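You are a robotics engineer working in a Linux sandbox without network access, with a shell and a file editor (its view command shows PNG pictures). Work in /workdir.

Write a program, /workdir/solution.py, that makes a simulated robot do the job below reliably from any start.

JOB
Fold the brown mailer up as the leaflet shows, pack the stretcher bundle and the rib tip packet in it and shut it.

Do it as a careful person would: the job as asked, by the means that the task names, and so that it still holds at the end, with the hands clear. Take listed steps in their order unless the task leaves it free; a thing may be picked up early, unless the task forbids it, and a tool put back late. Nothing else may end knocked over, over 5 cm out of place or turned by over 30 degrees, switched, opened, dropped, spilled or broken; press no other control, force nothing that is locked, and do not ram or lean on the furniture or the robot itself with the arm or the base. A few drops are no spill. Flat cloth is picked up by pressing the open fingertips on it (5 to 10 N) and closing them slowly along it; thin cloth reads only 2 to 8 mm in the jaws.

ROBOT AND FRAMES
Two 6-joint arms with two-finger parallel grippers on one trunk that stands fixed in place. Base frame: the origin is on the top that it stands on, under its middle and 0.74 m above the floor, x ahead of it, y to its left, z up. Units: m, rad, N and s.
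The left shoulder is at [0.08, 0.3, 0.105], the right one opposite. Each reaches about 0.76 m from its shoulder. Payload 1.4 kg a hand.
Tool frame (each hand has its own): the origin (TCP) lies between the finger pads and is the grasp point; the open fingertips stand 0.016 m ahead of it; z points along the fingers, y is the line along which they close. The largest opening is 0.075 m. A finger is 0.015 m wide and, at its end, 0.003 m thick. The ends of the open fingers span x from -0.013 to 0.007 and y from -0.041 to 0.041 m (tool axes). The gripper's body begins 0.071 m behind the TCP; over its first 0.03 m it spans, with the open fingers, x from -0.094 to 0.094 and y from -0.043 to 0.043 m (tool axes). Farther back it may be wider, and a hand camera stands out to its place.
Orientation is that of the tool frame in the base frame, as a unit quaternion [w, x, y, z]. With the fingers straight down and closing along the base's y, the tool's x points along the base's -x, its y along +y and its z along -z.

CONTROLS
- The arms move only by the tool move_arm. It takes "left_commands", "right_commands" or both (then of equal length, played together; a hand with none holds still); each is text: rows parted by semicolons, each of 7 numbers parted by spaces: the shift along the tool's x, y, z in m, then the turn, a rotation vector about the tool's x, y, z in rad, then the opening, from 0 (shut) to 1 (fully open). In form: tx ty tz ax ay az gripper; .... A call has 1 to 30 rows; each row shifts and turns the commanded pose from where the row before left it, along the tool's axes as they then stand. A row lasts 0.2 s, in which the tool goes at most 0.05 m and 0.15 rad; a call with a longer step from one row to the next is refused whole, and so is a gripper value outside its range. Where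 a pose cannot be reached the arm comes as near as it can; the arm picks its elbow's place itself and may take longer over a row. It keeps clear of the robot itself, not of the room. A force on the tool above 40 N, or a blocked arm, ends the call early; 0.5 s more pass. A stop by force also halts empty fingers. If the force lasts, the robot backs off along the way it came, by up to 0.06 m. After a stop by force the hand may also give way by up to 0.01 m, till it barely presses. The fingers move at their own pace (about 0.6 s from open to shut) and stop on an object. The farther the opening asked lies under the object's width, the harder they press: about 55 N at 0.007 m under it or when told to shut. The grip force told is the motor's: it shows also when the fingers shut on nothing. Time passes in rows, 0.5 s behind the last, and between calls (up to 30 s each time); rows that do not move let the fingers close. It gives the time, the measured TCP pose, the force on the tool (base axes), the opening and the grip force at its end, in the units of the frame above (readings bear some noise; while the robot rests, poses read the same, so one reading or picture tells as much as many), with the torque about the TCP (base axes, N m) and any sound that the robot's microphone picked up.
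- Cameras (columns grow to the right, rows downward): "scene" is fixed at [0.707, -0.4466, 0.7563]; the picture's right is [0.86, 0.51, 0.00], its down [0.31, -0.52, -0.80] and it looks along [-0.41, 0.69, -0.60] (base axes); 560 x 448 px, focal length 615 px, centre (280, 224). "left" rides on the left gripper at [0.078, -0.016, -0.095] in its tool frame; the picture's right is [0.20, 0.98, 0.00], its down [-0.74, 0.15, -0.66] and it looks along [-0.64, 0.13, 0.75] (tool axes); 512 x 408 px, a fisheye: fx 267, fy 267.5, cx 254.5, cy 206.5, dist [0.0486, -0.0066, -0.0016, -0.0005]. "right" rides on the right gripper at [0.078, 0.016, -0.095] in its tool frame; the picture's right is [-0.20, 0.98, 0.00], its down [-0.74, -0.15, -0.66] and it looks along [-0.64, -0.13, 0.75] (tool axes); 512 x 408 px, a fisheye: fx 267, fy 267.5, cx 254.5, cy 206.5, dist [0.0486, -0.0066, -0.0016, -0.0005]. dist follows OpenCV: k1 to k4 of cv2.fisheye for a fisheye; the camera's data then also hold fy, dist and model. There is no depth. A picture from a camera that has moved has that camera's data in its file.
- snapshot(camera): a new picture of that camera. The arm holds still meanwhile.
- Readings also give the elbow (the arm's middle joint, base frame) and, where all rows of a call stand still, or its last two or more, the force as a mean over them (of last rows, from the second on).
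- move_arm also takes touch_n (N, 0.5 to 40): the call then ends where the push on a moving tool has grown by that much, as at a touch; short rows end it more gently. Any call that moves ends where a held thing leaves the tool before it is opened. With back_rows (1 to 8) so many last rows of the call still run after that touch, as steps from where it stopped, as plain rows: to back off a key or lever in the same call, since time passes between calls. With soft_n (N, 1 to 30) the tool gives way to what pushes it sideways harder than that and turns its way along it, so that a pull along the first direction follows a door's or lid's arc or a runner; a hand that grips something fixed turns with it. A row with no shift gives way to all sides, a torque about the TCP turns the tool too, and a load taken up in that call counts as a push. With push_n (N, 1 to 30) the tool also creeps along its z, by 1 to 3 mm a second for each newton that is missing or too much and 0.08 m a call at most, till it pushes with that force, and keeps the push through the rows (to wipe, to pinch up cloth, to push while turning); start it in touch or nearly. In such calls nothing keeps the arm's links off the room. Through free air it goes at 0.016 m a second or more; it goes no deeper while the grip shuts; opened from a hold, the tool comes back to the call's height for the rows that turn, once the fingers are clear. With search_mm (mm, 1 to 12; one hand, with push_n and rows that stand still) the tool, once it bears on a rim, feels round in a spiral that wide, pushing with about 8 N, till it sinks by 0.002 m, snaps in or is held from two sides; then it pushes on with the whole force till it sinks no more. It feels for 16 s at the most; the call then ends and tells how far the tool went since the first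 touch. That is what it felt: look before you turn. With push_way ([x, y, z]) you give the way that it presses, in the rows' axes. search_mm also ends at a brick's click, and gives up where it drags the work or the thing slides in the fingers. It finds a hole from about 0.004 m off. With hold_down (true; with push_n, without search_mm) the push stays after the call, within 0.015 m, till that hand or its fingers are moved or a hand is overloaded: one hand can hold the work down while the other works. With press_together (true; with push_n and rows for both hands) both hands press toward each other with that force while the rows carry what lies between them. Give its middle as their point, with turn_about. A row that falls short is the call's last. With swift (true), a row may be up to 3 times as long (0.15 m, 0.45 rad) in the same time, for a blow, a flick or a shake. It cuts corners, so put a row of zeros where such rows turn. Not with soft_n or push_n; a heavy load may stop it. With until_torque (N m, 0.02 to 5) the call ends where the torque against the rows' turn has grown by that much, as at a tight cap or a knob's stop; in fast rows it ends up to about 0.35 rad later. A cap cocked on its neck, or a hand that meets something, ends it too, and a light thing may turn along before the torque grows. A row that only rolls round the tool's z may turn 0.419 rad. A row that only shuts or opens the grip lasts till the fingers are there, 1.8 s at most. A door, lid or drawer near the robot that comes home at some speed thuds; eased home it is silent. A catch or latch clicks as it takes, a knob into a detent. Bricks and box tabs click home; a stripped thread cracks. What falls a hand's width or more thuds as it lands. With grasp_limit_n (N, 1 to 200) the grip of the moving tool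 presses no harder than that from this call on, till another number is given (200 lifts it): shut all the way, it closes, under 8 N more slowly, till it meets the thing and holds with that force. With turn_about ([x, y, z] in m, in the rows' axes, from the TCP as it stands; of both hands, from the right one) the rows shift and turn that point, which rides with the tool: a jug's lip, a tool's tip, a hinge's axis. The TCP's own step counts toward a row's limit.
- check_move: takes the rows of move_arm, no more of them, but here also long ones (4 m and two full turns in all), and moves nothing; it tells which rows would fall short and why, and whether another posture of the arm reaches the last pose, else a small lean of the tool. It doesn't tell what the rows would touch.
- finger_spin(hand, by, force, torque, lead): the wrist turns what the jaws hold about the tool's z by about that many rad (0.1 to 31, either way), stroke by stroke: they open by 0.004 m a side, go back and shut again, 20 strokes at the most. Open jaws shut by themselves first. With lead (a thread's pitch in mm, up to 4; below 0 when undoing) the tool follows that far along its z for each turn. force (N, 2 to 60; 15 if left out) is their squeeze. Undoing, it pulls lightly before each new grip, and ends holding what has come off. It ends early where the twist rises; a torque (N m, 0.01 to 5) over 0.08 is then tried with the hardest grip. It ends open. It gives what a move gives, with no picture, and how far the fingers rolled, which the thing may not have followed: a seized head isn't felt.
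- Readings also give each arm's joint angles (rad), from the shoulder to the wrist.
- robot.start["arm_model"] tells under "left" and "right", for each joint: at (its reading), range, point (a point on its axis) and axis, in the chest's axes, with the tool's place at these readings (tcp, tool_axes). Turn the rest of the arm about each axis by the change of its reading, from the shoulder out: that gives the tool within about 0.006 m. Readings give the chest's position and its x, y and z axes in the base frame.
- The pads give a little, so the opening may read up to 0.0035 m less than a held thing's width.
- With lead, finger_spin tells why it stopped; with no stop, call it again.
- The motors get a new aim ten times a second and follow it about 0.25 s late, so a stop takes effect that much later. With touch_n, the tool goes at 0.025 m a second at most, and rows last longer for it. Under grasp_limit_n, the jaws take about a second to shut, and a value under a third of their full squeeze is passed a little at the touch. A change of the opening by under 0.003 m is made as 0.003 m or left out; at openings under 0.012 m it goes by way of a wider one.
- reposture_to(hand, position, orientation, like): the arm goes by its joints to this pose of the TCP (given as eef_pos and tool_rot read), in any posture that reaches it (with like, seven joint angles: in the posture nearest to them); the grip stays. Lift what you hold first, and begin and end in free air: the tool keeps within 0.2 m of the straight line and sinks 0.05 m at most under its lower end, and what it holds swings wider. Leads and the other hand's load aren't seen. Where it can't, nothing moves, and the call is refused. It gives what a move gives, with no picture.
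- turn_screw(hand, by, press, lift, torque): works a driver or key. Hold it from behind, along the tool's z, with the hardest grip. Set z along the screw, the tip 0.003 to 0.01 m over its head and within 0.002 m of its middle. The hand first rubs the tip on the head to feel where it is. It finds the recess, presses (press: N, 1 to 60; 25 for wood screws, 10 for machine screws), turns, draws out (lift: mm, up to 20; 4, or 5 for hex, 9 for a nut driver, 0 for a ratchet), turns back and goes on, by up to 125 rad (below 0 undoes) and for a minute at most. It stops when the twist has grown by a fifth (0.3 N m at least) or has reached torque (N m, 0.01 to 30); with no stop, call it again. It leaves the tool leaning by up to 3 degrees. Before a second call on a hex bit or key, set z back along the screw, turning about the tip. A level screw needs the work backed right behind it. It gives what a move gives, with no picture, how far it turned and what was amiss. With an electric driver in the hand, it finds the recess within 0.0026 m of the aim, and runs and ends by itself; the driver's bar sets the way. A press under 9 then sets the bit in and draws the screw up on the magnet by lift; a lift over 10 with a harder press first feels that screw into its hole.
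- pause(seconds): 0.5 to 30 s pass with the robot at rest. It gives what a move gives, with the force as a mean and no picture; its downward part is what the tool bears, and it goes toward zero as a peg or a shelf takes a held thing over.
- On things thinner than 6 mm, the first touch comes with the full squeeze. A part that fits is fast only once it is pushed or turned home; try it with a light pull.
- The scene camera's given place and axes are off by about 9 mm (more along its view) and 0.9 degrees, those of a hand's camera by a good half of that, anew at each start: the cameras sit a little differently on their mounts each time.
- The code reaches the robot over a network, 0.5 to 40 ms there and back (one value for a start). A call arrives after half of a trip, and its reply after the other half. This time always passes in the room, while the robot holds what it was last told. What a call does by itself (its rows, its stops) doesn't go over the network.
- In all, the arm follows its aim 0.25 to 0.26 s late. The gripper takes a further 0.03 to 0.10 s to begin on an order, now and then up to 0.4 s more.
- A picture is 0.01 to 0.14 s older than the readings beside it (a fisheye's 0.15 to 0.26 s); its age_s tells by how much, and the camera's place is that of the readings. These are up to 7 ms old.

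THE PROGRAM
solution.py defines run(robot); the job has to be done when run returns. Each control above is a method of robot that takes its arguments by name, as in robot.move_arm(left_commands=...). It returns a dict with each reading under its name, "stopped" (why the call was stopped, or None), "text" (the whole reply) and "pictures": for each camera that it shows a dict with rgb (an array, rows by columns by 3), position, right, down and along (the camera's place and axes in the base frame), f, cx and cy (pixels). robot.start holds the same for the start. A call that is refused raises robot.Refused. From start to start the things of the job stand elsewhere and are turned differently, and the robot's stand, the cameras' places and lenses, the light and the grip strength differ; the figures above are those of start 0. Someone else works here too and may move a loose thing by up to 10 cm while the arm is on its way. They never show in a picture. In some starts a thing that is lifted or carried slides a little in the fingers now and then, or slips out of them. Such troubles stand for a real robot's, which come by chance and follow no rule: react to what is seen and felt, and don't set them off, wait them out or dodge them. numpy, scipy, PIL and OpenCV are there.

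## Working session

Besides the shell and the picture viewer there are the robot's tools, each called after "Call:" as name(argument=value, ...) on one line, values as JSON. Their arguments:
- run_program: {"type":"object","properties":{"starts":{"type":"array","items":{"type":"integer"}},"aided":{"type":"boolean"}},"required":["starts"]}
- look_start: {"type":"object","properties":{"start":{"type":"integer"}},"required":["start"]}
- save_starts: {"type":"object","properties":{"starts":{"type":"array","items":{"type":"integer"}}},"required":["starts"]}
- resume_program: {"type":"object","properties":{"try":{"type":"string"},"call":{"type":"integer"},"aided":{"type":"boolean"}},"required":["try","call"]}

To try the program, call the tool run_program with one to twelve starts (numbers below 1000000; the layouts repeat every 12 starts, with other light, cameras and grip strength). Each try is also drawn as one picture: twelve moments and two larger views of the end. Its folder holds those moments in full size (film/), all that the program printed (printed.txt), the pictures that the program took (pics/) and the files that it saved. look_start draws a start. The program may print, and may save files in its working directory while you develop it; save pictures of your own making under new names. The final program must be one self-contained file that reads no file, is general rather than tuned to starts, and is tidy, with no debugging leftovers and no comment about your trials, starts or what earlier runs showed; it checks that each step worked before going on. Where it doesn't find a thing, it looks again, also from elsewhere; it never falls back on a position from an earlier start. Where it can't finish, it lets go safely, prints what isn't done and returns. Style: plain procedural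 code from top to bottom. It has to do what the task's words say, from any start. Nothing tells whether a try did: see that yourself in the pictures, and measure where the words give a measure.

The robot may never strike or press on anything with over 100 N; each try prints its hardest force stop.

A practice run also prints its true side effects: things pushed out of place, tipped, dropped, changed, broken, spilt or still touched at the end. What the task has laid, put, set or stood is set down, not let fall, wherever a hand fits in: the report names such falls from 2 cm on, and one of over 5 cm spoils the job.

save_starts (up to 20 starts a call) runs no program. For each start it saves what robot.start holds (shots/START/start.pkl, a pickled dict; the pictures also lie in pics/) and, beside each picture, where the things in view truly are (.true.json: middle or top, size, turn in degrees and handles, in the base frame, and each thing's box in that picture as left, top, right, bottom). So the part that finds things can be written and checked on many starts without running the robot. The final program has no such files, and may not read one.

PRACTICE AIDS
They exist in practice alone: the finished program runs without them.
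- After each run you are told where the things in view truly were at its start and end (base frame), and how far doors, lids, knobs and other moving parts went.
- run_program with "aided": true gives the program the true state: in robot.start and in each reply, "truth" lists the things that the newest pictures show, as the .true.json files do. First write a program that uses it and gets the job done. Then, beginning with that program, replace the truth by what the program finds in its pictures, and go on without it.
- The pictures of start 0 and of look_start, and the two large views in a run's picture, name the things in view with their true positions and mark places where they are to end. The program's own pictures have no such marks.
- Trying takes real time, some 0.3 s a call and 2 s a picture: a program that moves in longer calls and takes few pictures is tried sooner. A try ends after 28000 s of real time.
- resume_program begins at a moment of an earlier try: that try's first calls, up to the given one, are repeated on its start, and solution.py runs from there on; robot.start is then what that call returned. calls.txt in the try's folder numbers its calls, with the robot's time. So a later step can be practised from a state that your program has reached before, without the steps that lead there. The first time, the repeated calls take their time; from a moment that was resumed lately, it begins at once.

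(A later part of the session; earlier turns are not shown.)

```bash
cd /workdir && cat dev/x1.py && cat src/80_lid* && ls runs | tail -5
```

```text
_sight=sight
G.lid_shift=0.0
def sight(h,*names,**k):
    _sight(h,*names,**k)
    if names==('tuck',): G.box=(G.box[0]-0.008*G.box[1]@X,G.box[1])
def linger():
    G.reply=G.robot.pause(seconds=10); look('scene')
def run(robot): practice(robot,first=13,resume='101_start*/s*',extra=[linger])
D.patience=3


# ---------------------------------------------------------------- the lid

def on_lid(h, grip=None, press=0.0):
    """The aim that pinches the upright lid across its flat wing, whose rim has to stay clear of the fingers' sliders."""
    return on_box(h, (-54, -68, 124), pointing(90, 42, 180), grip, -press * Z, tip=TIP)


def by_front_finger(h, point, opening, R, push=ZERO):
    """The aim that puts the fingertip nearer to the front wall at a point (mm)."""
    return on_box(h, point, R, opening / 75, push, tip=TIP + np.sign(R[0, 1]) * opening / 2000 * Y)


def tuck_way(h):
    """One finger pushes the tuck flap over; not far, since its spring is to hold the lid shut.

    The lid gives way to the push, so the finger goes ahead by a lead (mm)."""
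    aims = []
    for angle, opening, lead in ((-30, 45, 0), (0, 45, 1), (25, 55, 8), (50, 66, 13), (75, 70, 10), (96, 70, 3),
                                 *((angle, 70, 0) for angle in range(104, 145, 8))):
        out, ahead = V(sind(angle), 0, cosd(angle)), V(cosd(angle), 0, -sind(angle))
        push = np.interp(angle, (0, 25, 75), (0, 5, 4)) * ahead
        aims.append(by_front_finger(h, V(lead - 54, -35, 169.5) + 42 * out, opening, pointing(90, 52, 0), push))
    return aims


def tuck_angle(h, p, R):
    """How far the front fingertip of a tool pose has pushed the tuck flap over, with the lid upright."""
    c, B = G.box
    x, _, z = B.T @ (p + R @ (TIP + np.sign(B[:, 0] @ R[:, 1]) * width(h) / 2 * Y) - c) - V(-0.054, 0, 0.1695)
    print('   tuck angle %.0f r %.0f' % (deg(np.arctan2(x, z)) + 3, 1000 * np.hypot(x, z)))  # dbg
    return deg(np.arctan2(x, z)) + 3 if np.hypot(x, z) > 0.033 else 0


def wing_way(h):
    """The same for a wing, which is then pinched flat against the lid."""
    aims = []
    for angle, opening, lead in ((-28, 40, 0), (0, 40, 2), (25, 50, 10), (50, 60, 14), (75, 66, 13), (100, 62, 6),
                                 (120, 50, 0), (140, 35, 0), (160, 19, 0), (175, 0, 0)):
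        out, ahead = V(sind(angle), -cosd(angle), 0), V(cosd(angle), sind(angle), 0)
        push = 12 * spring(max(angle, 0)) * ahead * [angle < 130, 1, 1]
        aims.append(by_front_finger(h, V(lead - 54, -89.4, 114) + 41 * out - 3 * ahead, opening, pointing(90, 42, 180), push))
    return aims


def lid_point(lid, y, reach):
    """A point on the lid's outside, `reach` mm from its hinge."""
    return V(-54, y, 64.5) + Ry(rad(lid)) @ V(-1.5, 0, reach)


def astride(h, lid, opening, tilt, push):
    """The aim with the rear fingertip on the lid's outside and the other one beyond the tuck flap's crease."""
    R = Ry(rad(tilt)) @ pointing(90, 47, 0)
    return on_box(h, lid_point(lid, -15, 63), R, opening / 75, -push * Z, tip=TIP - np.sign(R[0, 1]) * opening / 2000 * Y)


def lid_place(h, heading, y=0.0):
    return placed(h, min(0.27, G.edge - 0.055), y, heading)


def fold_tuck(h):
    g = OTHER[h]
    work = [(g, holding(g)), (g, on_lid(g)), (g, backed(on_lid(g), 0.085)), *((h, aim) for aim in tuck_way(h)[::4])]
    set_down_at(g, find_place(lid_place(h, -15), work))
    take(g, lambda: on_lid(g, 0.9), distance=0.085)
    G.holder = g
    go(g, on_lid(g, press=8))
    st('lid held', g)
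    swing(h, shifted(tuck_way(h)[0], 0.055 * Z))
    sight(h)
    way = tuck_way(h)
    go(h, way[0], step=0.02)
    go(h, *way[1:4], step=0.01)
    st('tuck', h)
    folded = follow(h, way[4:], lambda p, R: tuck_angle(h, p, R) > 112)
    go(h, *(aim._replace(force=ZERO) for aim in (way[6], way[4], way[3], way[2], backed(way[2], 0.02))), step=0.015)
    G.folds['tuck'] = 60
    park(h)
    leave(g, 0.085)
    if not folded:
        raise Failed('the finger did not get round with the tuck flap')
    expect({'tuck': 60})


def fold_wing(h):
    g = OTHER[h]
    work = [(g, holding(g)), (h, beside(h, wing_way(h)[0], 45, 5)), *((h, aim) for aim in wing_way(h)[::3])]
    hold_at(g, find_place(lid_place(h, 20), work))
    swing(h, beside(h, wing_way(h)[0], 45, 5))
    sight(h)
    way = wing_way(h)
    go(h, way[0], step=0.02)
    st('behind', h)
    go(h, *way[1:7], step=0.01)
    st('wing', h)
    go(h, *way[7:], step=0.006)
    st('flat', h)
    pinched = width(h)
    go(h, *(aim._replace(force=aim.force / 4) for aim in way[-2:3:-1]), beside(h, way[4]._replace(force=ZERO), 45, 5), step=0.015)
    G.folds[h + ' wing'] = 89
    park(h)
    if not 0.005 < pinched < 0.012:
        raise Failed('the fingers have missed the wing')
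    expect({h + ' wing': 89})


def on_tuck(h, lid, tuck, opening, radius=43, lead=0):
    """The aim with one fingertip on the tuck flap and the other one behind the lid; with a lead it pushes the lid too."""
    L, R = Ry(rad(lid)), Ry(rad(lid + tuck))
    point = lid_point(lid, -15, 105) + (1.5 + lead) * L @ X + R @ V(-2, 0, radius)
    push = np.interp(tuck, (65, 110), (0, 3)) * R @ X + (lead > 0) * L @ V(1 + spring(lid) / 0.063, 0, -1.5)
    return by_front_finger(h, point, opening, Ry(rad(lid - 31)) @ pointing(90, 47, 0), push)


def lowering(h, lids, deepest=115):
    """The tuck flap goes ever deeper between the fingers as the lid comes down, which keeps the mailer on the table."""
    return [on_tuck(h, lid, np.interp(lid, (5, 52), (92, deepest)), 52 if lid < 40 else 49, lead=6) for lid in lids]


def lid_angle(h, p, R):
    """How far round the lid's hinge the rear fingertip of a tool pose is."""
    c, B = G.box
    x, _, z = B.T @ (p + R @ (TIP - np.sign(B[:, 0] @ R[:, 1]) * width(h) / 2 * Y) - c) - V(-0.054, 0, 0.0645)
    print('   lid angle %.0f r %.0f' % (deg(np.arctan2(x, z)) + 1.5, 1000 * np.hypot(x, z)))  # dbg
    return deg(np.arctan2(x, z)) + 1.5


def allow_for_sliding(lid):
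    """Look whether the mailer has slid under the hand on its lid; as that hides much of it, only a clear shift counts."""
    box = G.box
    G.folds.update(lid=lid, tuck=110)
    if not observe('lid', 'tuck') or not 0.01 < gap_between(box, G.box)[0] < 0.05:
        G.box = box


def jam(h):
    """1 if the hand is too far back, so that the tuck flap wedges it; -1 if its rear finger stands on the flap; else 0."""
    p, R = tool(h)
    behind, _, below = G.box[1].T @ (G.aim[h].p - p)
    return (lid_angle(h, p, R) < 38) * (-1 if below < -0.016 else int(behind > 0.0085))


def lower_lid(h):
    """Take lid and tuck flap between the fingertips, bend the flap in and bring its end down behind the front wall."""
    def is_in(p, R):
        return lid_angle(h, p, R) > 67

    swing(h, shifted(on_tuck(h, G.folds['lid'], 50, 60, 47), 0.03 * Z))
    sight(h, 'tuck')
    G.box = G.box[0] + G.lid_shift * G.box[1] @ X, G.box[1]
    lids = np.linspace(G.folds['lid'], np.clip(G.folds['lid'], 4, 34), 4)
    go(h, *(on_tuck(h, *step) for step in zip(lids, (50, 65, 80, 92), (60, 60, 60, 56), (47, 47, 46, 44))), step=0.008)
    st('arc', h)
    if follow(h, lowering(h, np.arange(lids[-1] + 4, 45, 6)), lambda p, R: jam(h)):
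        G.lid_shift += 0.006 * jam(h)
    else:
        allow_for_sliding(42)
        for deepest in (115, 123, 130):
            if G.box[0][0] > G.edge - 0.025:
                break
            if follow(h, lowering(h, (46, 52, 58, 62, 65, 65), deepest), is_in):
                return
            allow_for_sliding(62)
            if is_in(*tool(h)):
                return
    opened = Aim(*tool(h), 70 / 75)
    go(h, opened, opened, shifted(opened, 0.09 * Z), step=0.012)
    G.folds.update(lid=np.clip(G.folds['lid'], 0, 30), tuck=60, back=90)
    park(h)
    raise Failed('the lid did not come down')


def shut_lid(h):
    g = OTHER[h]
    if G.folds['lid'] < 25:         # farther down, the lid keeps the other hand from the front wall
        work = [(g, holding(g)), (h, on_tuck(h, 0, 50, 60)), (h, *lowering(h, [65])), (h, astride(h, 91, 70, 0, 0))]
        set_down_at(g, find_place(lid_place(h, -2, 0.035), work))
    if G.folds['lid'] < 65:
        lower_lid(h)
        way = [astride(h, 70, 49, 29, 5), astride(h, 72, 50, 20, 6)]
    else:
        swing(h, shifted(astride(h, 60, 70, 0, 0), 0.03 * Z))
        way = []
    way += [astride(h, *step) for step in ((74, 58, 10, 6), (78, 66, 0, 7), (85, 70, 0, 8), (91, 70, 0, 10), (91, 70, 0, 14), (91, 70, 0, 18))]
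    follow(h, way, lambda p, R: lid_angle(h, p, R) > 99)
    go(h, *(astride(h, lid, 70, 0, 0) for lid in (88, 70, 45)), shifted(astride(h, 45, 70, 0, 0), 0.08 * Z), step=0.012)
    G.folds.update(lid=20, tuck=60)         # the way home has to pass a lid that sprang open, too
    park(h)
    G.reply = G.robot.pause(seconds=3)
    G.folds.update(lid=90, tuck=90)
    find_mailer('lid')
    if G.folds['lid'] < 74:
        G.folds['tuck'] = 60
        raise Failed('the lid does not stay shut')
101_start236
101_start237
101_start238
102_start238
103_start238
```

```bash
cd /workdir && sed -i 's/G.box\[0\]-0.008\*/G.box[0]+0.012*/' dev/x1.py && dev/mk dev/x1.py && grep -n "0.012\*" solution.py
```

```text
2214:    if names==('tuck',): G.box=(G.box[0]+0.012*G.box[1]@X,G.box[1])
```

Call:
resume_program(try="101_start238", call=338, aided=true)

```text
start 238: the program ran to its end; ended at 948 s after 62 calls; force stops 0; side effects: none; picture: runs/104_start238/film.png
truly, at the start (base frame, m): brown mailer middle [0.238, -0.134, 0.002], turned 110.0 degrees; stretcher bundle middle [0.125, 0.153, 0.018], turned -172.0 degrees; brown mailer inside top [0.234, -0.135, 0.003], turned 110.0 degrees; rib tip packet middle [0.267, 0.168, 0.019], turned 99.0 degrees; brown mailer left front ear middle [0.359, -0.219, 0.002], turned to -0.0 degrees (shut 90.0, open 0.0); brown mailer left inner wall middle [0.307, -0.323, 0.002], turned to 0.0 degrees (shut 90.0, open 0.0); brown mailer left wall top middle [0.295, -0.291, 0.002], turned to 0.0 degrees (shut 90.0, open 0.0); brown mailer left outer wall middle [0.283, -0.258, 0.002], turned to -0.0 degrees (shut 90.0, open 0.0); brown mailer left back ear middle [0.201, -0.276, 0.002], turned to 0.0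 degrees (shut 90.0, open 0.0); brown mailer front wall middle [0.318, -0.104, 0.002], turned to 0.0 degrees (shut 90.0, open 0.0); goods board middle [0.17, 0.158, 0.005], turned 96.0 degrees; brown mailer back wall middle [0.157, -0.163, 0.002], turned to -0.0 degrees (shut 90.0, open 0.0); brown mailer left lid wing middle [0.117, -0.298, 0.002], turned to 0.0 degrees (shut 90.0, open 0.0); brown mailer right front ear middle [0.275, 0.009, 0.002], turned to -0.0 degrees (shut 90.0, open 0.0); brown mailer right inner wall middle [0.169, 0.056, 0.002], turned to 0.0 degrees (shut 90.0, open 0.0); brown mailer lid middle [0.079, -0.192, 0.002], turned to -0.0 degrees (shut 90.0, open 0.0)
truly, at the end (base frame, m): brown mailer middle [0.148, -0.037, 0.002], turned 107.0 degrees; stretcher bundle middle [0.181, -0.032, 0.012], turned 108.0 degrees; brown mailer inside top [0.145, -0.039, 0.003], turned 107.0 degrees; rib tip packet middle [0.124, -0.021, 0.013], turned 106.0 degrees; goods board middle [0.17, 0.158, 0.005], turned 96.0 degrees; brown mailer left outer wall middle [0.178, -0.134, 0.033], turned to 89.6 degrees (shut 90.0, open 0.0)
truly, parts that move: brown mailer left front ear turns from 90 (shut) to 0 (open) degrees: -0 at the start, -0 to 89.5 on the way, 89.5 at the end; brown mailer left inner wall turns from 90 (shut) to 0 (open) degrees: 0 at the start, 0 to 97.7 on the way, 97.6 at the end; brown mailer left wall top turns from 90 (shut) to 0 (open) degrees: 0 at the start, 0 to 81.7 on the way, 81.7 at the end; brown mailer left outer wall turns from 90 (shut) to 0 (open) degrees: -0 at the start, -0 to 89.6 on the way, 89.6 at the end; brown mailer left back ear turns from 90 (shut) to 0 (open) degrees: 0 at the start, 0 to 89.5 on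 the way, 89.5 at the end; brown mailer front wall turns from 90 (shut) to 0 (open) degrees: 0 at the start, 0 to 91.2 on the way, 90.6 at the end; brown mailer back wall turns from 90 (shut) to 0 (open) degrees: -0 at the start, -0 to 91.2 on the way, 90.6 at the end; brown mailer left lid wing turns from 90 (shut) to 0 (open) degrees: 0 at the start, 0 to 89 on the way, 88.6 at the end
all done 401 ['374 the lid: the lid does not stay shut.']
```

```bash
cd /workdir && ls runs/104_start238 runs/104_start238/film; cat runs/104_start238/log.txt | cut -c1-220 | tail -120
```

```text
runs/104_start238:
calls.txt
film
film.png
log.pkl
log.txt
pics
printed.txt
s399.pkl
s401.pkl
solution.py

runs/104_start238/film:
00_818s.png
01_824s.png
02_834s.png
03_834s.png
04_854s.png
05_886s.png
06_889s.png
07_906s.png
08_936s.png
09_936s.png
10_948s.png
11_948s.png
resume 101_start238/s339
   place [0. 0. 0.] 0 0
   341 S 309/338 m0.11 moved 9 err [ 0 -1  0] -0.3 
   345 S 384/436 m0.12 moved 1 err [ 0 -1  0] 0.2 
   347 L 155/182 m0.00 moved 4 err [ 1 -5  0] 1.0  dq [-0.  -0.   0.1  0.2  0.   0. ]
348 arc box 278,-32,0 th 1 |fw=91 bw=91 l=6 lt=87 Lfe=90? Lbe=90 Low=90 Lwt=83 Liw=96 Llw=89 Rfe=90? Rbe=90? Row=90? Rwt=82 Riw=98 Rlw=88 | l tip [-30  16 157] err [-2  1  3] 0deg w55.8
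349 follow [0. 0. 0.] box 278,-32,0 th 1 |l=15 lt=90 | l tip [-18  17 147] err [-3  2 -3] 1deg w51.9
   lid angle 11 r 74
350 follow [ 0.5 -0.2  0.1] box 278,-32,0 th 1 |l=23 | l tip [ -8  17 141] err [-2  1 -3] 1deg w52.3
   lid angle 18 r 72
351 follow [ 0.7 -0.3  0.5] box 278,-32,0 th 1 |l=29 lt=88 | l tip [  0  17 134] err [ 0  2 -3] 1deg w52.3
   lid angle 26 r 70
352 follow [ 0.6 -0.3  1. ] box 278,-32,0 th 1 |l=35 | l tip [  7  17 127] err [ 0  1 -1] 1deg w52.3
   lid angle 32 r 69
353 follow [ 0.5 -0.5  1.1] box 278,-32,0 th 1 |l=41 | l tip [ 12  17 120] err [ 1  2 -1] 1deg w52.3
   lid angle 38 r 68
354 follow [ 0.4 -1.   1. ] box 278,-32,0 th 1 |l=48 | l tip [ 17  16 110] err [ 2  1 -2] 2deg w52.3
   lid angle 45 r 66
355 follow [ 0.  -0.9  1.7] box 278,-32,0 th 1 |l=55 lt=92 | l tip [ 20  15 100] err [ 0  0 -3] 1deg w47.2
   lid angle 53 r 65
   356 S 96/108 m0.06 moved 13 err [2 2 0] 2.0 lt+18
357 follow [0. 0. 0.] box 267,-28,0 th 2 |l=63 | l tip [22 15 91] err [ 2  0 -9] 2deg w47.6
   lid angle 60 r 62
358 follow [-0.5  1.4  2.9] box 258,-26,0 th 5 |l=65 lt=88 | l tip [17 22 87] err [-4  6 -5] 2deg w47.2
   lid angle 60 r 58
359 follow [-0.   0.2  3.3] box 258,-26,0 th 5 |l=69 | l tip [19 21 79] err [-4  5 -4] 2deg w47.2
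   lid angle 65 r 58
360 follow [ 0.5 -0.7  3.9] box 257,-26,0 th 5 | | l tip [20 17 78] err [-4  2 -1] 1deg w47.2
   lid angle 67 r 60
361 follow [ 1.1 -1.   4. ] box 257,-26,0 th 5 |l=72 lt=86 | l tip [22 16 74] err [-4  1  0] 1deg w47.2
   lid angle 70 r 60
362 follow [0. 0. 0.] box 257,-26,0 th 5 |l=81 lt=68 | l tip [25 21 63] err [ -1   6 -12] 3deg w47.2
   lid angle 81 r 60
363 follow [ 0.2 -0.   2.8] box 257,-26,0 th 5 |lt=64 | l tip [26 21 68] err [-2  5 -9] 2deg w50.3
   lid angle 79 r 58
364 follow [ 0.4 -0.3  4.6] box 257,-26,0 th 5 |l=77 | l tip [33 16 76] err [-2  1 -2] 2deg w58.1
   lid angle 75 r 61
365 follow [ 0.5 -0.3  5. ] box 257,-26,0 th 5 |l=81 | l tip [36 16 76] err [-4  1 -3] 2deg w66.3
   lid angle 79 r 58
366 follow [ 0.9 -0.   5.5] box 257,-26,0 th 5 |l=84 | l tip [39 17 72] err [-5  1  0] 1deg w70.6
   lid angle 84 r 58
367 follow [ 1.8 -0.7  4.7] box 257,-26,0 th 5 |lt=54 | l tip [39 17 69] err [-5  2  4] 1deg w70.6
   lid angle 86 r 58
368 follow [ 3.1 -2.5  2.2] box 257,-26,0 th 5 |l=86 lt=48 | l tip [39 18 67] err [-5  2  2] 1deg w70.6
   lid angle 88 r 58
369 follow [ 4.2 -4.   0.4] box 257,-26,0 th 5 |lt=44 | l tip [39 18 66] err [-5  3  1] 1deg w70.6
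   lid angle 90 r 57
   374 S 199/324 m0.03 moved 17 err [ 6 -1  0] 2.4 l+10 lt+38
Trouble with the lid: the lid does not stay shut.
374 FAILED box 257,-26,0 th 5 |fw=91? bw=91? l=52? lt=52? Lfe=90? Lbe=90? Low=90? Lwt=83 Liw=96? Llw=89? Rfe=90? Rbe=90? Row=90 Rwt=82 Riw=98 Rlw=89 | l tip [ 50 541 119] err [ 1 -1  4] 1deg w70.6 | r tip [ -82 -483  116
   377 S 261/305 m0.05 moved 2 err [ 3 -1  0] 0.2 lt+7
   379 L 142/149 m0.05 moved 5 err [ 2 -6  0] -1.0  dq [-0.2 -0.1 -0.1  0.1  0.3  0.3]
380 arc box 212,-30,0 th 9 |l=57 lt=50 | l tip [  9  19 123] err [-4  3 -6] 2deg w55.8
381 follow [0. 0. 0.] box 209,-30,0 th 10 |l=69 | l tip [ 14  26 101] err [ -1  10 -10] 3deg w51.9
   lid angle 48 r 58
382 follow [-0.2 -1.3  1.4] box 209,-30,0 th 10 |l=72 | l tip [15 20 93] err [ -4   5 -10] 2deg w48.8
   lid angle 55 r 57
   383 S 50/54 m0.10 moved 40 err [22  4  0] 1.7 l-7 lt+60
384 follow [0. 0. 0.] box 173,-35,0 th 16 |l=77 | l tip [18 28 83] err [ -1  12 -17] 4deg w48.8
   lid angle 64 r 55
385 follow [-0.2 -0.4  3.3] box 171,-36,0 th 16 |l=75 | l tip [15 23 84] err [-6  7 -7] 2deg w48.8
   lid angle 60 r 55
386 follow [ 0.5 -0.9  4.4] box 171,-36,0 th 16 |l=74 | l tip [18 17 82] err [-5  1 -2] 1deg w48.8
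   lid angle 62 r 58
387 follow [ 1.4 -0.2  5.1] box 170,-36,0 th 16 |lt=52 | l tip [23 16 78] err [-2  1  0] 0deg w48.8
   lid angle 66 r 61
388 follow [ 1.7 -0.4  5. ] box 170,-36,0 th 16 |lt=54 | l tip [24 16 74] err [-2  1  0] 0deg w48.8
   lid angle 70 r 62
389 follow [0. 0. 0.] box 169,-36,0 th 16 |l=76 lt=61 | l tip [29 22 61] err [  3   6 -14] 3deg w48.8
   lid angle 83 r 62
390 follow [-0.4  0.4  3.5] box 169,-36,0 th 16 |l=74 | l tip [29 22 68] err [ 0  6 -8] 3deg w48.8
   lid angle 80 r 62
391 follow [-0.7  0.   5.2] box 165,-37,0 th 17 |l=71 lt=64 | l tip [33 18 76] err [-1  2 -3] 2deg w57.7
   lid angle 76 r 61
392 follow [-0.6 -0.2  5.6] box 165,-37,0 th 17 |lt=67 | l tip [39 18 75] err [-1  2 -4] 2deg w65.5
   lid angle 81 r 61
393 follow [-0.6 -0.   6.4] box 163,-38,0 th 17 |l=74 | l tip [40 18 70] err [-4  3 -1] 1deg w69.4
   lid angle 85 r 59
394 follow [ 0.2 -0.7  5.8] box 163,-38,0 th 17 |l=77 lt=69 | l tip [40 20 59] err [-3  5 -6] 2deg w69.4
   lid angle 97 r 60
395 follow [ 0.5 -0.8  6.6] box 160,-38,0 th 18 |lt=72 | l tip [40 28 47] err [ -3  12 -17] 4deg w69.4
   lid angle 107 r 62
   399 S 266/292 m0.02 moved 74 err [1 0 0] -0.0 l+42 lt+26
399 == 13 the lid done t=936 box 157,-40,0 th 17 |fw=91? bw=91? l=52? lt=64? Lfe=90? Lbe=90? Low=90? Lwt=83? Liw=96? Llw=89? Rfe=90? Rbe=90? Row=90 Rwt=82 Riw=98 Rlw=89
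401 == linger done t=948 box 157,-40,0 th 17 |fw=91? bw=91? l=52? lt=64? Lfe=90? Lbe=90? Low=90? Lwt=83? Liw=96? Llw=89? Rfe=90? Rbe=90? Row=90 Rwt=82 Riw=98 Rlw=89
```

View /workdir/runs/104_start238/film.png

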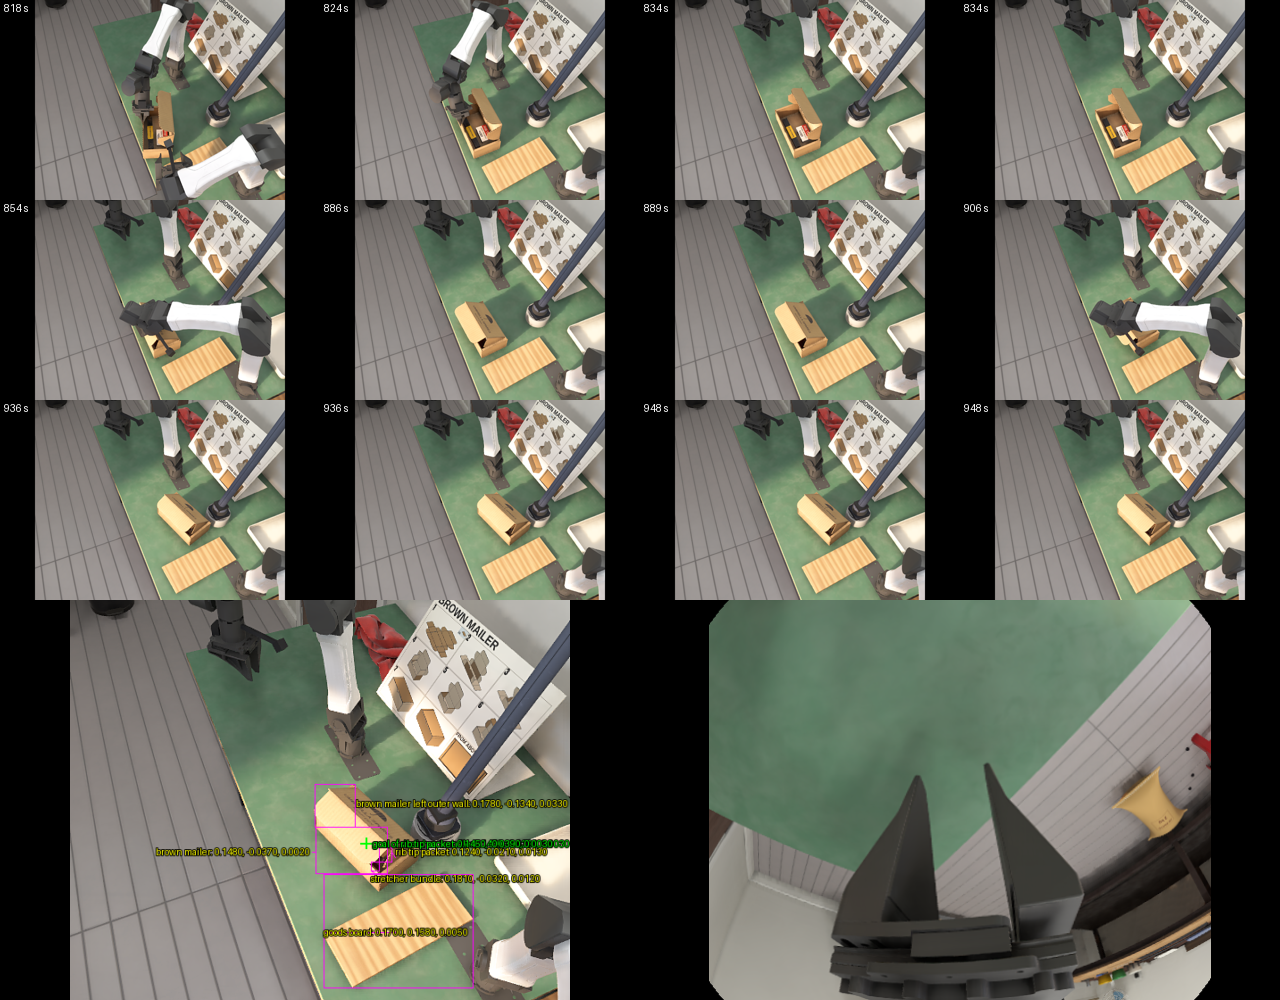

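```bash
cd /workdir && cat src/30_see*
```

```text
# ---------------------------------------------------------------- seeing

def project(view, points):
    """Pixel places of points in the base frame."""
    cam = view.camera
    x, y, z = np.moveaxis((points - view.p) @ view.R, -1, 0)
    if 'dist' not in cam:
        z = np.maximum(z, 1e-3)
        return np.stack([cam['cx'] + cam['f'] * x / z, cam['cy'] + cam['f'] * y / z], -1)
    r = np.hypot(x, y) + 1e-12
    angle = np.arctan2(r, z)
    bent = angle * np.polyval([*cam['dist'][::-1], 1], np.minimum(angle, 1.45) ** 2) + 10 * (angle > 1.45)
    return np.stack([cam['cx'] + cam['f'] * bent * x / r, cam['cy'] + cam['fy'] * bent * y / r], -1)


def sample(image, pixels):
    if not pixels.size:
        return np.zeros(pixels.shape[:2] + image.shape[2:])
    pixels = pixels.astype(np.float32)
    return cv2.remap(image, pixels[..., 0], pixels[..., 1], cv2.INTER_LINEAR, borderValue=0)


def find_gains(name, camera):
    """The gains that take a camera's tint away, judged by its own grey gripper or else by the whole room."""
    pixels = (camera['rgb'][330:400, 170:340] if name in SIDE else camera['rgb']).reshape(-1, 3) + 1.0
    return np.float32(V(1.05, 1, 0.91) / np.median(pixels / pixels[:, 1:2], 0))


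def view_of(camera, pose=None, gains=1):
    """A picture with its camera's place; without a pose, the one that the robot tells."""
    p, R = pose or (np.array(camera['position']), np.column_stack([camera['right'], camera['down'], camera['along']]))
    arms = np.vstack([fine_balls(h, read_joints(h) + G.offset[h], width(h) / 0.075) for h in SIDE])
    rgb = gains * cv2.GaussianBlur(camera['rgb'].astype(np.float32), (0, 0), 0.7)
    return SimpleNamespace(camera=camera, p=p, R=R, rgb=rgb, glare=243 * gains,
                           wood=G.wood * ('dist' not in camera),
                           arms=arms[np.linalg.norm(arms[:, :3] - p, axis=1) > arms[:, 3] + 0.02])


def look(name):
    camera = G.robot.snapshot(camera=name)['pictures'][name]
    if name == 'scene':
        return view_of(camera, G.scene, G.gains[name])
    (p, R), (shift, turn) = tool(name), G.mount[name]
    return view_of(camera, (p + R @ shift, R @ turn), G.gains[name])


def redness(rgb):
    """Above zero for card, below for the green table."""
    return (rgb[..., 0] - rgb[..., 1]) / (rgb.sum(-1) + 30)


def tan(rgb, glare):
    """About 0.2 for card, 0 for anything grey and -0.15 for the table."""
    r, g, b = np.moveaxis(rgb, -1, 0)
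    r = np.where(r > glare[0], np.maximum(r, 2 * g - b), r)     # in bright light the red is cut off first
    return (2 * r - g - b) / (r + g + b + 30)


def unhidden(view, points):
    """Which points no arm covers."""
    rays, middles = unit(points - view.p), view.arms[:, :3] - view.p
    along = np.clip(rays @ middles.T, 0, np.linalg.norm(points - view.p, axis=1)[:, None] - 0.01)
    return (np.linalg.norm(along[..., None] * rays[:, None] - middles, axis=-1) > view.arms[:, 3]).all(1)


def from_above(view, height=0.0, cell=0.0025):
    """The picture redrawn as a map of a level plane, and each of its cells' places."""
    x, y = np.meshgrid(np.arange(-0.2, 0.65, cell), np.arange(-0.8, 0.85, cell), indexing='ij')
    points = np.stack([x, y, np.full_like(x, height)], -1)
    return sample(view.rgb, project(view, points)), points


FINGER_RIM = np.array([(7, 15, -33), (7, 6.6, -14), (7, 3.7, 1), (7, 2.4, 9), (6, 1.9, 14.5), (5, 1.2, 15.9),
                       (4, 0.3, 15.6), (-4, 0, 15.3), (-9.5, 0, 11), (-13, 0, 6.8), (-21, 0, -3), (-30, 0, -15.5)]) / 1000


def find_mount(h, camera):
    """Where a hand's camera sits in its tool frame, from the outline of the open fingers."""
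    view = view_of(camera)
    p, R = read_pose(h)
    p0, R0 = view.p, view.R = R.T @ (view.p - p), R.T @ view.R
    light = view.rgb.max(2) + 15
    points, ahead, sides = [], [], []
    for s in (-1, 1):
        rim = FINGER_RIM * [1, s, 1] + [0, s * width(h) / 2, 0]
        for a, b in zip(rim[:-1], rim[1:]):
            n = int(np.clip(np.linalg.norm(b - a) / 0.003, 2, 5))
            points += [a + (b - a) * (i + 0.5) / n for i in range(n)]
            ahead += [1e-4 * unit(b - a)] * n
            sides += [[s]] * n
    points = np.array(points)
    out = unit(project(view, points + ahead) - project(view, points))[:, ::-1] * [-1, 1] * sides
    grid = np.arange(-0.012, 0.0121, 0.001)
    shifts = np.stack(np.meshgrid(grid, grid, 1.5 * grid[::3]), -1).reshape(-1, 3) @ R0.T
    pixels = project(view, points - shifts[:, None])
    contrast = np.log((sample(light, pixels + 2 * out) + 1) / (sample(light, pixels - 2 * out) + 1))
    change = np.r_[shifts[np.clip(contrast, -0.1, 0.35).mean(1).argmax()], ZERO]

    def seen(change):
        view.p, view.R = p0 + change[:3], turned(change[3:]) @ R0
        return project(view, points)

    for span in (4, 3, 2, 2):
        pixels, steps = seen(change), np.arange(-span - 1, span + 1.01, 0.25)
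        profile = sample(light, pixels[:, None] + steps[:, None] * out[:, None])
        rise = profile[:, 8:] - profile[:, :-8]
        edge, clear = pixels + steps[4:-4][rise.argmax(1), None] * out, rise.max(1) > 8
        change = least_squares(lambda c: np.r_[softened(((seen(c) - edge) * out).sum(1)[clear], 0.7),
                                               c[:3] / 0.005, c[3:] / 0.003], change, x_scale=0.001).x
    seen(change)
    return view.p, view.R


def softened(errors, scale):
    """Errors whose squares grow only slowly beyond `scale`."""
    return np.sign(errors) * scale * np.sqrt(np.log1p((errors / scale) ** 2))


def find_table_edge(view, y):
    """How far ahead the table's green top ends at a place along its edge, which may run a little askew."""
    rgb, points = from_above(view)
    green = points[cv2.erode(np.uint8((redness(rgb) < -0.04) & (rgb[..., 1] > rgb[..., 2])), np.ones((3, 3))) > 0]
    if len(green) < 1000:
        raise Failed('the table is not in view')
    ends = [green[:, 0] + slope * (y - green[:, 1]) for slope in np.linspace(-0.07, 0.07, 29)]
    ends = [(np.sum(x > np.sort(x)[-30] - 0.006), np.sort(x)[-30]) for x in ends]
    return max(ends)[1] + 0.0025


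def search_blank(view, headings=range(0, 360, 3), near=None):
    """The flat blank's pose, to a few mm, and how well it fits (1 at best)."""
    cell = 0.005
    rgb, points = from_above(view, cell=cell)
    score = np.select([tan(rgb, view.glare) > 0.09, redness(rgb) < -0.03], [1, -1])
    score = cv2.copyMakeBorder(np.float32(score), 64, 64, 64, 64, cv2.BORDER_CONSTANT)
    best = (-2, None)
    for heading in headings:
        shape = np.zeros((129, 129), np.uint8)
        for panel in PANELS.values():
            corners = (panel.outline @ Rz(rad(heading))[:2, :2].T / cell + 64)[:, ::-1]
            cv2.fillPoly(shape, [np.round(corners * 16).astype(np.int32)], 1, shift=4)
        pattern = 2.0 * shape - cv2.dilate(shape, np.ones((11, 11), np.uint8))
        fits = cv2.matchTemplate(score, pattern.astype(np.float32), cv2.TM_CCORR) / np.abs(pattern).sum()
        if near is not None:
            fits[np.linalg.norm(points - near, axis=-1) > 0.08] = -1
        if fits.max() > best[0]:
            best = fits.max(), (points[np.unravel_index(fits.argmax(), fits.shape)], Rz(rad(heading)))
    return best[1], best[0]


def rim_in_room(poses, index):
    p, R = (np.array(column)[RIM_PANEL[index]] for column in zip(*poses.values()))
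    return np.einsum('nij,nj->ni', R, RIM_POINT[index]) + p, np.einsum('nij,nj->ni', R, RIM_OUT[index]), R[:, :, 2]


def trace_outline(view, poses, span):
    """Where the mailer's outline shows, within `span` pixels of where it is expected.

    Gives the rim points' numbers, their steps to the card's corner, the pixels found and the ways outward."""
    points, out, normal = rim_in_room(poses, slice(None))
    away = unit(np.cross(np.cross(normal, out), points - view.p))
    away *= np.sign((away * out).sum(1))[:, None]
    corner = np.sign((away * normal).sum(1))[:, None] * normal * CARD / 2
    points = points + corner
    free = unhidden(view, points)
    for gap in (0.001, 0.005):
        free &= first_hit(poses, view.p, unit(points + gap * away - view.p))[0] < 0
    index = np.nonzero(free)[0]
    points, away = points[index], away[index]
    pixels = project(view, points)
    along = unit(project(view, points + 0.001 * np.cross(away, unit(points - view.p))) - pixels)
    across = along[:, ::-1] * [-1, 1]
    across *= np.sign(((project(view, points + 0.001 * away) - pixels) * across).sum(1))[:, None]
    steps = np.arange(-span - 3, span + 3.01, 0.5)
    profile, wood = (sample(image, pixels[:, None] + steps[:, None] * across[:, None]) for image in (view.rgb, view.wood))
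    colour, light, shown = tan(profile, view.glare), np.log(profile + 10), profile.sum(-1) > 25
    card = np.median(colour[shown[:, 0], 0]) - 0.1 if shown[:, 0].any() else 1
    drop = np.linalg.norm(light[:, 4:-8] - light[:, 8:-4], axis=-1) * shown[:, 12:]
    drop *= (colour[:, :-12] > card) & (colour[:, 12:] < card - 0.03) & (wood[:, :-12] < 0.5)
    peak = drop.argmax(1)
    good = (drop.max(1) > 0.15) & (peak > 0) & (peak < drop.shape[1] - 1)
    a, b, c = (drop[good, peak[good] + k] for k in (-1, 0, 1))
    offset = steps[6:-6][peak[good]] + 0.5 * np.clip(0.5 * (a - c) / (a - 2 * b + c - 1e-9), -0.5, 0.5)
    return index[good], corner[index[good]], pixels[good] + offset[:, None] * across[good], across[good]


def hangs_on(name, hinge):
    return name is not None and (name == hinge or hangs_on(PANELS[name].parent, hinge))


ON_TABLE = V(0.03, 0.03, 0.001, 0.004, 0.004, 0.2)      # how far a pose may be off: m and rad
NEAR = V(0.005, 0.005, 0.001, 0.004, 0.004, 0.03)
HELD = V(0.004, 0.004, 0.003, 0.015, 0.015, 0.025)
ANYWHERE = V(0.02, 0.02, 0.02, 0.08, 0.08, 0.08)
JOINT_PLAY = rad(V(0.4, 0.4, 0.4, 0.8, 0.8, 1.5))


def fit_mailer(view, box, folds, doubt=ON_TABLE, loose={}, spans=(16, 10, 6, 4, 3), h=None):
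    """Refine the mailer's pose, and the folds named in `loose` (with their doubt in degrees), on its outline.

    With the hand that took the picture, its joints' offsets are refined too."""
    prior = np.diag(9 / np.r_[doubt, JOINT_PLAY, rad(list(loose.values()))] ** 2)
    swings = np.array([[hangs_on(name, hinge) for hinge in loose] for name in PANELS], float)
    change, pivots, axes = np.zeros(len(prior)), np.zeros((6, 3)), np.zeros((6, 3))

    def state():
        return ((box[0] + change[:3], turned(change[3:6]) @ box[1]),
                {**folds, **{name: folds.get(name, 0) + deg(a) for name, a in zip(loose, change[12:])}})

    for span in spans:
        index, corner, edge, across = trace_outline(view, panel_poses(*state()), span)
        for _ in range(3 * (len(index) > 10)):
            poses = panel_poses(*state())
            if h:
                pivots, axes, p, R = links(h, read_joints(h) + G.offset[h] + change[6:12])
                view.p, view.R = p + R @ G.mount[h][0], R @ G.mount[h][1]
            points = rim_in_room(poses, index)[0] + corner
            pixels = project(view, points)
            slope = np.column_stack([((project(view, points + 1e-5 * e) - pixels) * across).sum(1) / 1e-5 for e in np.eye(3)])
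            columns = [slope, np.cross(points - poses['bottom'][0], slope)]
            columns += [np.cross(slope, points - pivot) @ axis for pivot, axis in zip(pivots, axes)]
            for k, name in enumerate(loose):
                p, R = poses[name]
                columns.append(np.cross(points - p - R @ PANELS[name].point, slope) @ R @ PANELS[name].axis * swings[RIM_PANEL[index], k])
            slopes, errors = np.column_stack(columns), ((pixels - edge) * across).sum(1)
            weighed = slopes.T / (1 + (errors / max(0.7, span / 4)) ** 2)
            change -= np.linalg.solve(weighed @ slopes + prior, weighed @ errors + prior @ change)
    if len(index) <= 10:
        return SimpleNamespace(box=box, folds=folds, support=0, traced=1)
    box, folds = state()
    return SimpleNamespace(box=box, folds=folds, support=int((np.abs(errors) < 1.2).sum()), traced=len(errors),
                           offset=change[6:12], spread=np.linalg.inv(weighed @ slopes + prior))


def outline_of(folds):
    return rim_in_room(panel_poses((ZERO, np.eye(3)), folds), slice(None))[0]


def silhouette(view, box, outline):
    shape = np.zeros(view.rgb.shape[:2], np.uint8)
    pixels = np.int32(np.clip(np.round(project(view, box[0] + outline @ box[1].T)), -3000, 3000))
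    for k in range(len(PANELS)):
        cv2.fillPoly(shape, [pixels[RIM_PANEL == k]], 1)
    return shape > 0


def find_wood(view):
    """Where the table's rim, or anything else of the card's colour, shows in a picture: edges there mislead."""
    mailer = cv2.dilate(np.uint8(silhouette(view, G.box, outline_of(G.folds))), np.ones((5, 5)))
    wood = np.float32((tan(view.rgb, view.glare) > 0.09) & (mailer == 0))
    rim = np.array([(find_table_edge(view, y), y, z) for y, z in ((-0.3, -0.015), (0.3, -0.015), (0.3, -0.04), (-0.3, -0.04))])
    return cv2.fillPoly(wood, [np.int32(np.round(project(view, rim)))], 1)


def card_in(view):
    """For each pixel 1 if it has the card's colour, -1 if not, and 0 where glare, an arm or the board may hide it."""
    clear, others = np.uint8((view.rgb < view.glare)[..., :2].any(-1)), np.vstack([view.arms, G.board * [1, 1, 1, 1.5]])
    for ball in others[(others[:, :3] - view.p) @ view.R[:, 2] > 0.02]:
        size = 1.15 * view.camera['f'] * np.arcsin(ball[3] / np.linalg.norm(ball[:3] - view.p))
        cv2.circle(clear, np.int32(project(view, ball[:3])).tolist(), int(size + 2), 0, -1)
    colour = tan(view.rgb, view.glare)
    card = np.median(np.r_[colour[silhouette(view, G.box, outline_of(G.folds)) & (clear > 0) & (colour > 0.1)], 0.2])
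    return np.clip((colour - card + 0.1) / 0.03, -1, 1) * clear


def search_pose(view, card):
    """The pose near the last known one in which the mailer's silhouette covers the most card."""
    outline, best = outline_of(G.folds), G.box
    for step, reach in ((0.03, 4), (0.012, 2), (0.005, 1)):
        shifts = step * np.arange(-reach, reach + 1)
        best = max(((best[0] + V(x, y, 0), Rz(5 * turn) @ best[1]) for x, y, turn in itertools.product(shifts, repeat=3)),
                   key=lambda box: card[silhouette(view, box, outline)].sum())
    return best


def rim_score(view, box, folds, hinge):
    """How many more points on the cut rim of what hangs on a hinge show as an edge than do not."""
    poses = panel_poses(box, folds)
    points, out, normal = rim_in_room(poses, RIM_CUT & np.array([hangs_on(name, hinge) for name in PANELS])[RIM_PANEL])
    pixels, distance = project(view, points), np.linalg.norm(points - view.p, axis=1)
    across = unit(project(view, points + 0.001 * np.cross(normal, out)) - pixels)[:, ::-1] * [-1, 1]
    profile = sample(view.rgb, pixels[:, None] + np.arange(-2.5, 3)[:, None] * across[:, None])
    shown = unhidden(view, points) & (first_hit(poses, view.p, unit(points - view.p))[1] > distance - 0.006)
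    contrast = np.ptp(np.log(profile[shown & (profile.sum(-1).min(1) > 25)] + 10), axis=1).max(-1)
    return np.clip((contrast - 0.15) / 0.05, -1, 1).sum()


def search_folds(view, card, box, folds, names):
    """The folds, with those named set to another angle where the silhouette and the edges call for it."""
    def worth(name, angle):
        tried = {**folds, name: angle}
        return (weight * card[silhouette(view, box, outline_of(tried))].sum() + rim_score(view, box, tried, name)
                - min(26, 0.8 * abs(angle - folds[name])))

    weight = 3e4 * (np.linalg.norm(box[0] - view.p) / view.camera['f']) ** 2
    for name in names:
        folds = {**folds, name: max((folds[name], *range(-15, 100, 4)), key=lambda angle: worth(name, angle))}
    return folds


def levelled(box):
    return box[0] * [1, 1, 0], Rz(rad(heading_of(box[1])))


def locate(camera, names, tilted):
    """The best fit of the mailer to a new picture, with the named folds open to doubt; None if it is no good."""
    h, view = camera if camera in SIDE else None, look(camera)
    card, place = card_in(view), (view.p, view.R)
    doubt = HELD if tilted else NEAR if h else ON_TABLE
    loose = {name: 8 if name in names else 3 if tilted or G.folds[name] > 5 else 0.7 for name in list(PANELS)[1:]}
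    if 'lid' in names:      # the side walls then hold the back wall, whose tilt would else pass for the lid's
        loose['back'] = 0.3

    def fit(box, folds):
        view.p, view.R = place
        found = fit_mailer(view, box, folds, doubt, loose, (30, 22, 15, 10, 6, 4, 3)[2 * (not h):], h)
        within = card[silhouette(view, found.box, outline_of(found.folds))]
        found.missing = (within < -0.5).sum() / (1 + np.count_nonzero(within))
        found.good = found.support > max(30, found.traced / 2) and found.missing < 0.25
        view.p, view.R = place
        return found

    def best():
        return max(tries, key=lambda f: f.support * (1 - f.missing) * (1 + f.good) * (1 + favour * (f is tries[0])))

    tries = [fit(G.box, G.folds)]
    # From close by, little of the outline shows, and later fits may drift along it.
    favour = 0.5 if h and gap_between(G.box, tries[0].box)[0] < 0.006 else 0.1
    if not tilted:
        tries += [fit(tries[0].box, tries[0].folds), fit(search_pose(view, card), G.folds)]
    found = best()
    if names and not h:
        tries += [fit(f.box, search_folds(view, card, f.box, f.folds, names)) for f in tries[1:]]
        found = fit(best().box, search_folds(view, card, best().box, best().folds, names))
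        found = found if found.good else best()
    D.tries = tries  # dbg
    if found.good:
        G.box = found.box if tilted else levelled(found.box)
        G.folds.update({name: found.folds[name] for name in names})
        return found


def observe(*names, tilted=False):
    """Bring the mailer's pose and some folds up to date, if the scene camera sees enough of it."""
    return locate('scene', names, tilted)


def expect(folds):
    """Check that some folds have come to rest near the given angles."""
    G.folds.update(folds)
    observe(*folds)
    for name, angle in folds.items():
        if G.folds[name] < angle - 25:
            raise Failed('the fold of the %s has not held' % name)


def sight(h, *names, tilted=False):
    """Look with a hand that hovers near the mailer, and set right both its own place and the mailer's.

    What it sees far from where it is expected, the scene camera has to decide."""
    box, folds = G.box, dict(G.folds)
    found = locate(h, names, tilted)
    shift, turn = gap_between(box, G.box)
    if found and shift < 0.025 and turn < 9:
        return set_offset(h, G.offset[h] + found.offset)
    seen, G.box, G.folds = G.box, box, folds
    if not observe(tilted=tilted):
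        G.box = seen
    elif gap_between(box, G.box)[0] < 0.03:
        return
    raise Failed('the mailer is not where it should be')
```

```bash
cd /workdir && cat src/85_steps* src/90_run*; cat dev/c20.py; cat dev/x0.py
```

```text
# ---------------------------------------------------------------- the job

def let_go():
    """Put back what is carried, release the mailer and park both hands."""
    for h in sorted(SIDE, key=lambda h: h == G.holder):
        try:
            G.aim[h] = Aim(*tool(h))
            if G.carried and G.carried[0] == h and is_held(*G.carried[:2]):
                swing(h, shifted(G.carried[2], 0.085 * Z), 0.09)
                go(h, G.carried[2], step=0.015)
                set_grip(h, (width(h) + 0.02) / 0.075)
            if np.linalg.norm(G.aim[h].p - parked(h).p) > 0.03:
                leave(h)
            anchor(h, parked(h))
        except (Failed, G.robot.Refused) as trouble:
            print('The %s hand could not draw back: %s' % (h, trouble))
    G.holder = G.carried = None


def find_mailer(*names):
    """Find the mailer and some of its folds with the scene camera, or else with the hands' cameras."""
    found = observe(*names)
    for (x, heading), h in itertools.product(((0.3, 100), (0.38, 120)), SIDE):
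        if not found:
            swing(h, shifted(Aim(*for_hand(h, V(x, -0.3, 0.14), downward(heading, 25)), 1.0), G.box[0] * Y))
            found = locate(h, names, False)
            park(h)
    if not found:
        raise Failed('the mailer is nowhere to be seen')


def steps():
    """The steps in the leaflet's order: what each is for, its function and argument, and the folds that it moves."""
    h, g = G.first, OTHER[G.first]
    found = [('the front wall', fold_front, (), ['front']), ('the back wall', fold_back, (), ['back'])]
    for k in (h, g):
        found += [('the %s ears' % k, fold_ears, [k], ['back', k + ' front ear', k + ' back ear']),
                  ('the %s flap' % k, lift_flap, [k], [k + ' front ear', k + ' back ear', k + ' outer']),
                  ('the %s side wall' % k, lock_side, [k], ['back', k + ' outer', k + ' top', k + ' inner'])]
    found += [('the %s good' % which, pack_good, (), []) for which in ('first', 'second')]
    found += [('the tuck flap', fold_tuck, [h], ['tuck'])]
    found += [('the %s wing' % k, fold_wing, [k], [k + ' wing']) for k in (g, h)]
    return found + [('the lid', shut_lid, [h], ['lid', 'tuck'])]


def attempt(what, step, arguments, names):
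    for left in range(3, -1, -1):
        try:
            return step(*arguments)
        except (Failed, G.robot.Refused) as trouble:
            print('Trouble with %s: %s.' % (what, trouble))
            st('FAILED', *SIDE)
            if not left:
                raise
        let_go()
        find_mailer(*names)


def run(robot):
    undone = ['the mailer']
    try:
        wake(robot)
        calibrate()
        find_goods()
        undone = [step[0] for step in steps()]
        for step in steps():
            attempt(*step)
            undone.pop(0)
        print('The mailer is folded, packed and shut.')
    except Exception as trouble:
        print('Stopped, since %s. Not done: %s.' % (trouble, ', '.join(undone)))
        let_go()
import sys
from N import *
import N
for a in sys.argv[1:]:
    run,n=a.split(':'); L=load(run); s=[s for s in L['shots'] if s['n']==int(n)][0]; restore(s)
    G.robot=SimpleNamespace(snapshot=lambda camera:dict(pictures={camera:s['camera']}))
    print(a,'before',((G.box[0]-true_box()[0])*1000).round(),s['obs'])
    f=N._locate(*s['obs'])
    for t in D.tries: print('  ',t.support,t.traced,round(t.missing,2),t.good,((t.box[0]-true_box()[0])*1000).round(),{k:round(v) for k,v in t.folds.items() if k in('lid','tuck','back','front')})
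def linger():
    G.reply=G.robot.pause(seconds=30); look('scene')
def run(robot): practice(robot,extra=[linger])
D.patience=4
```

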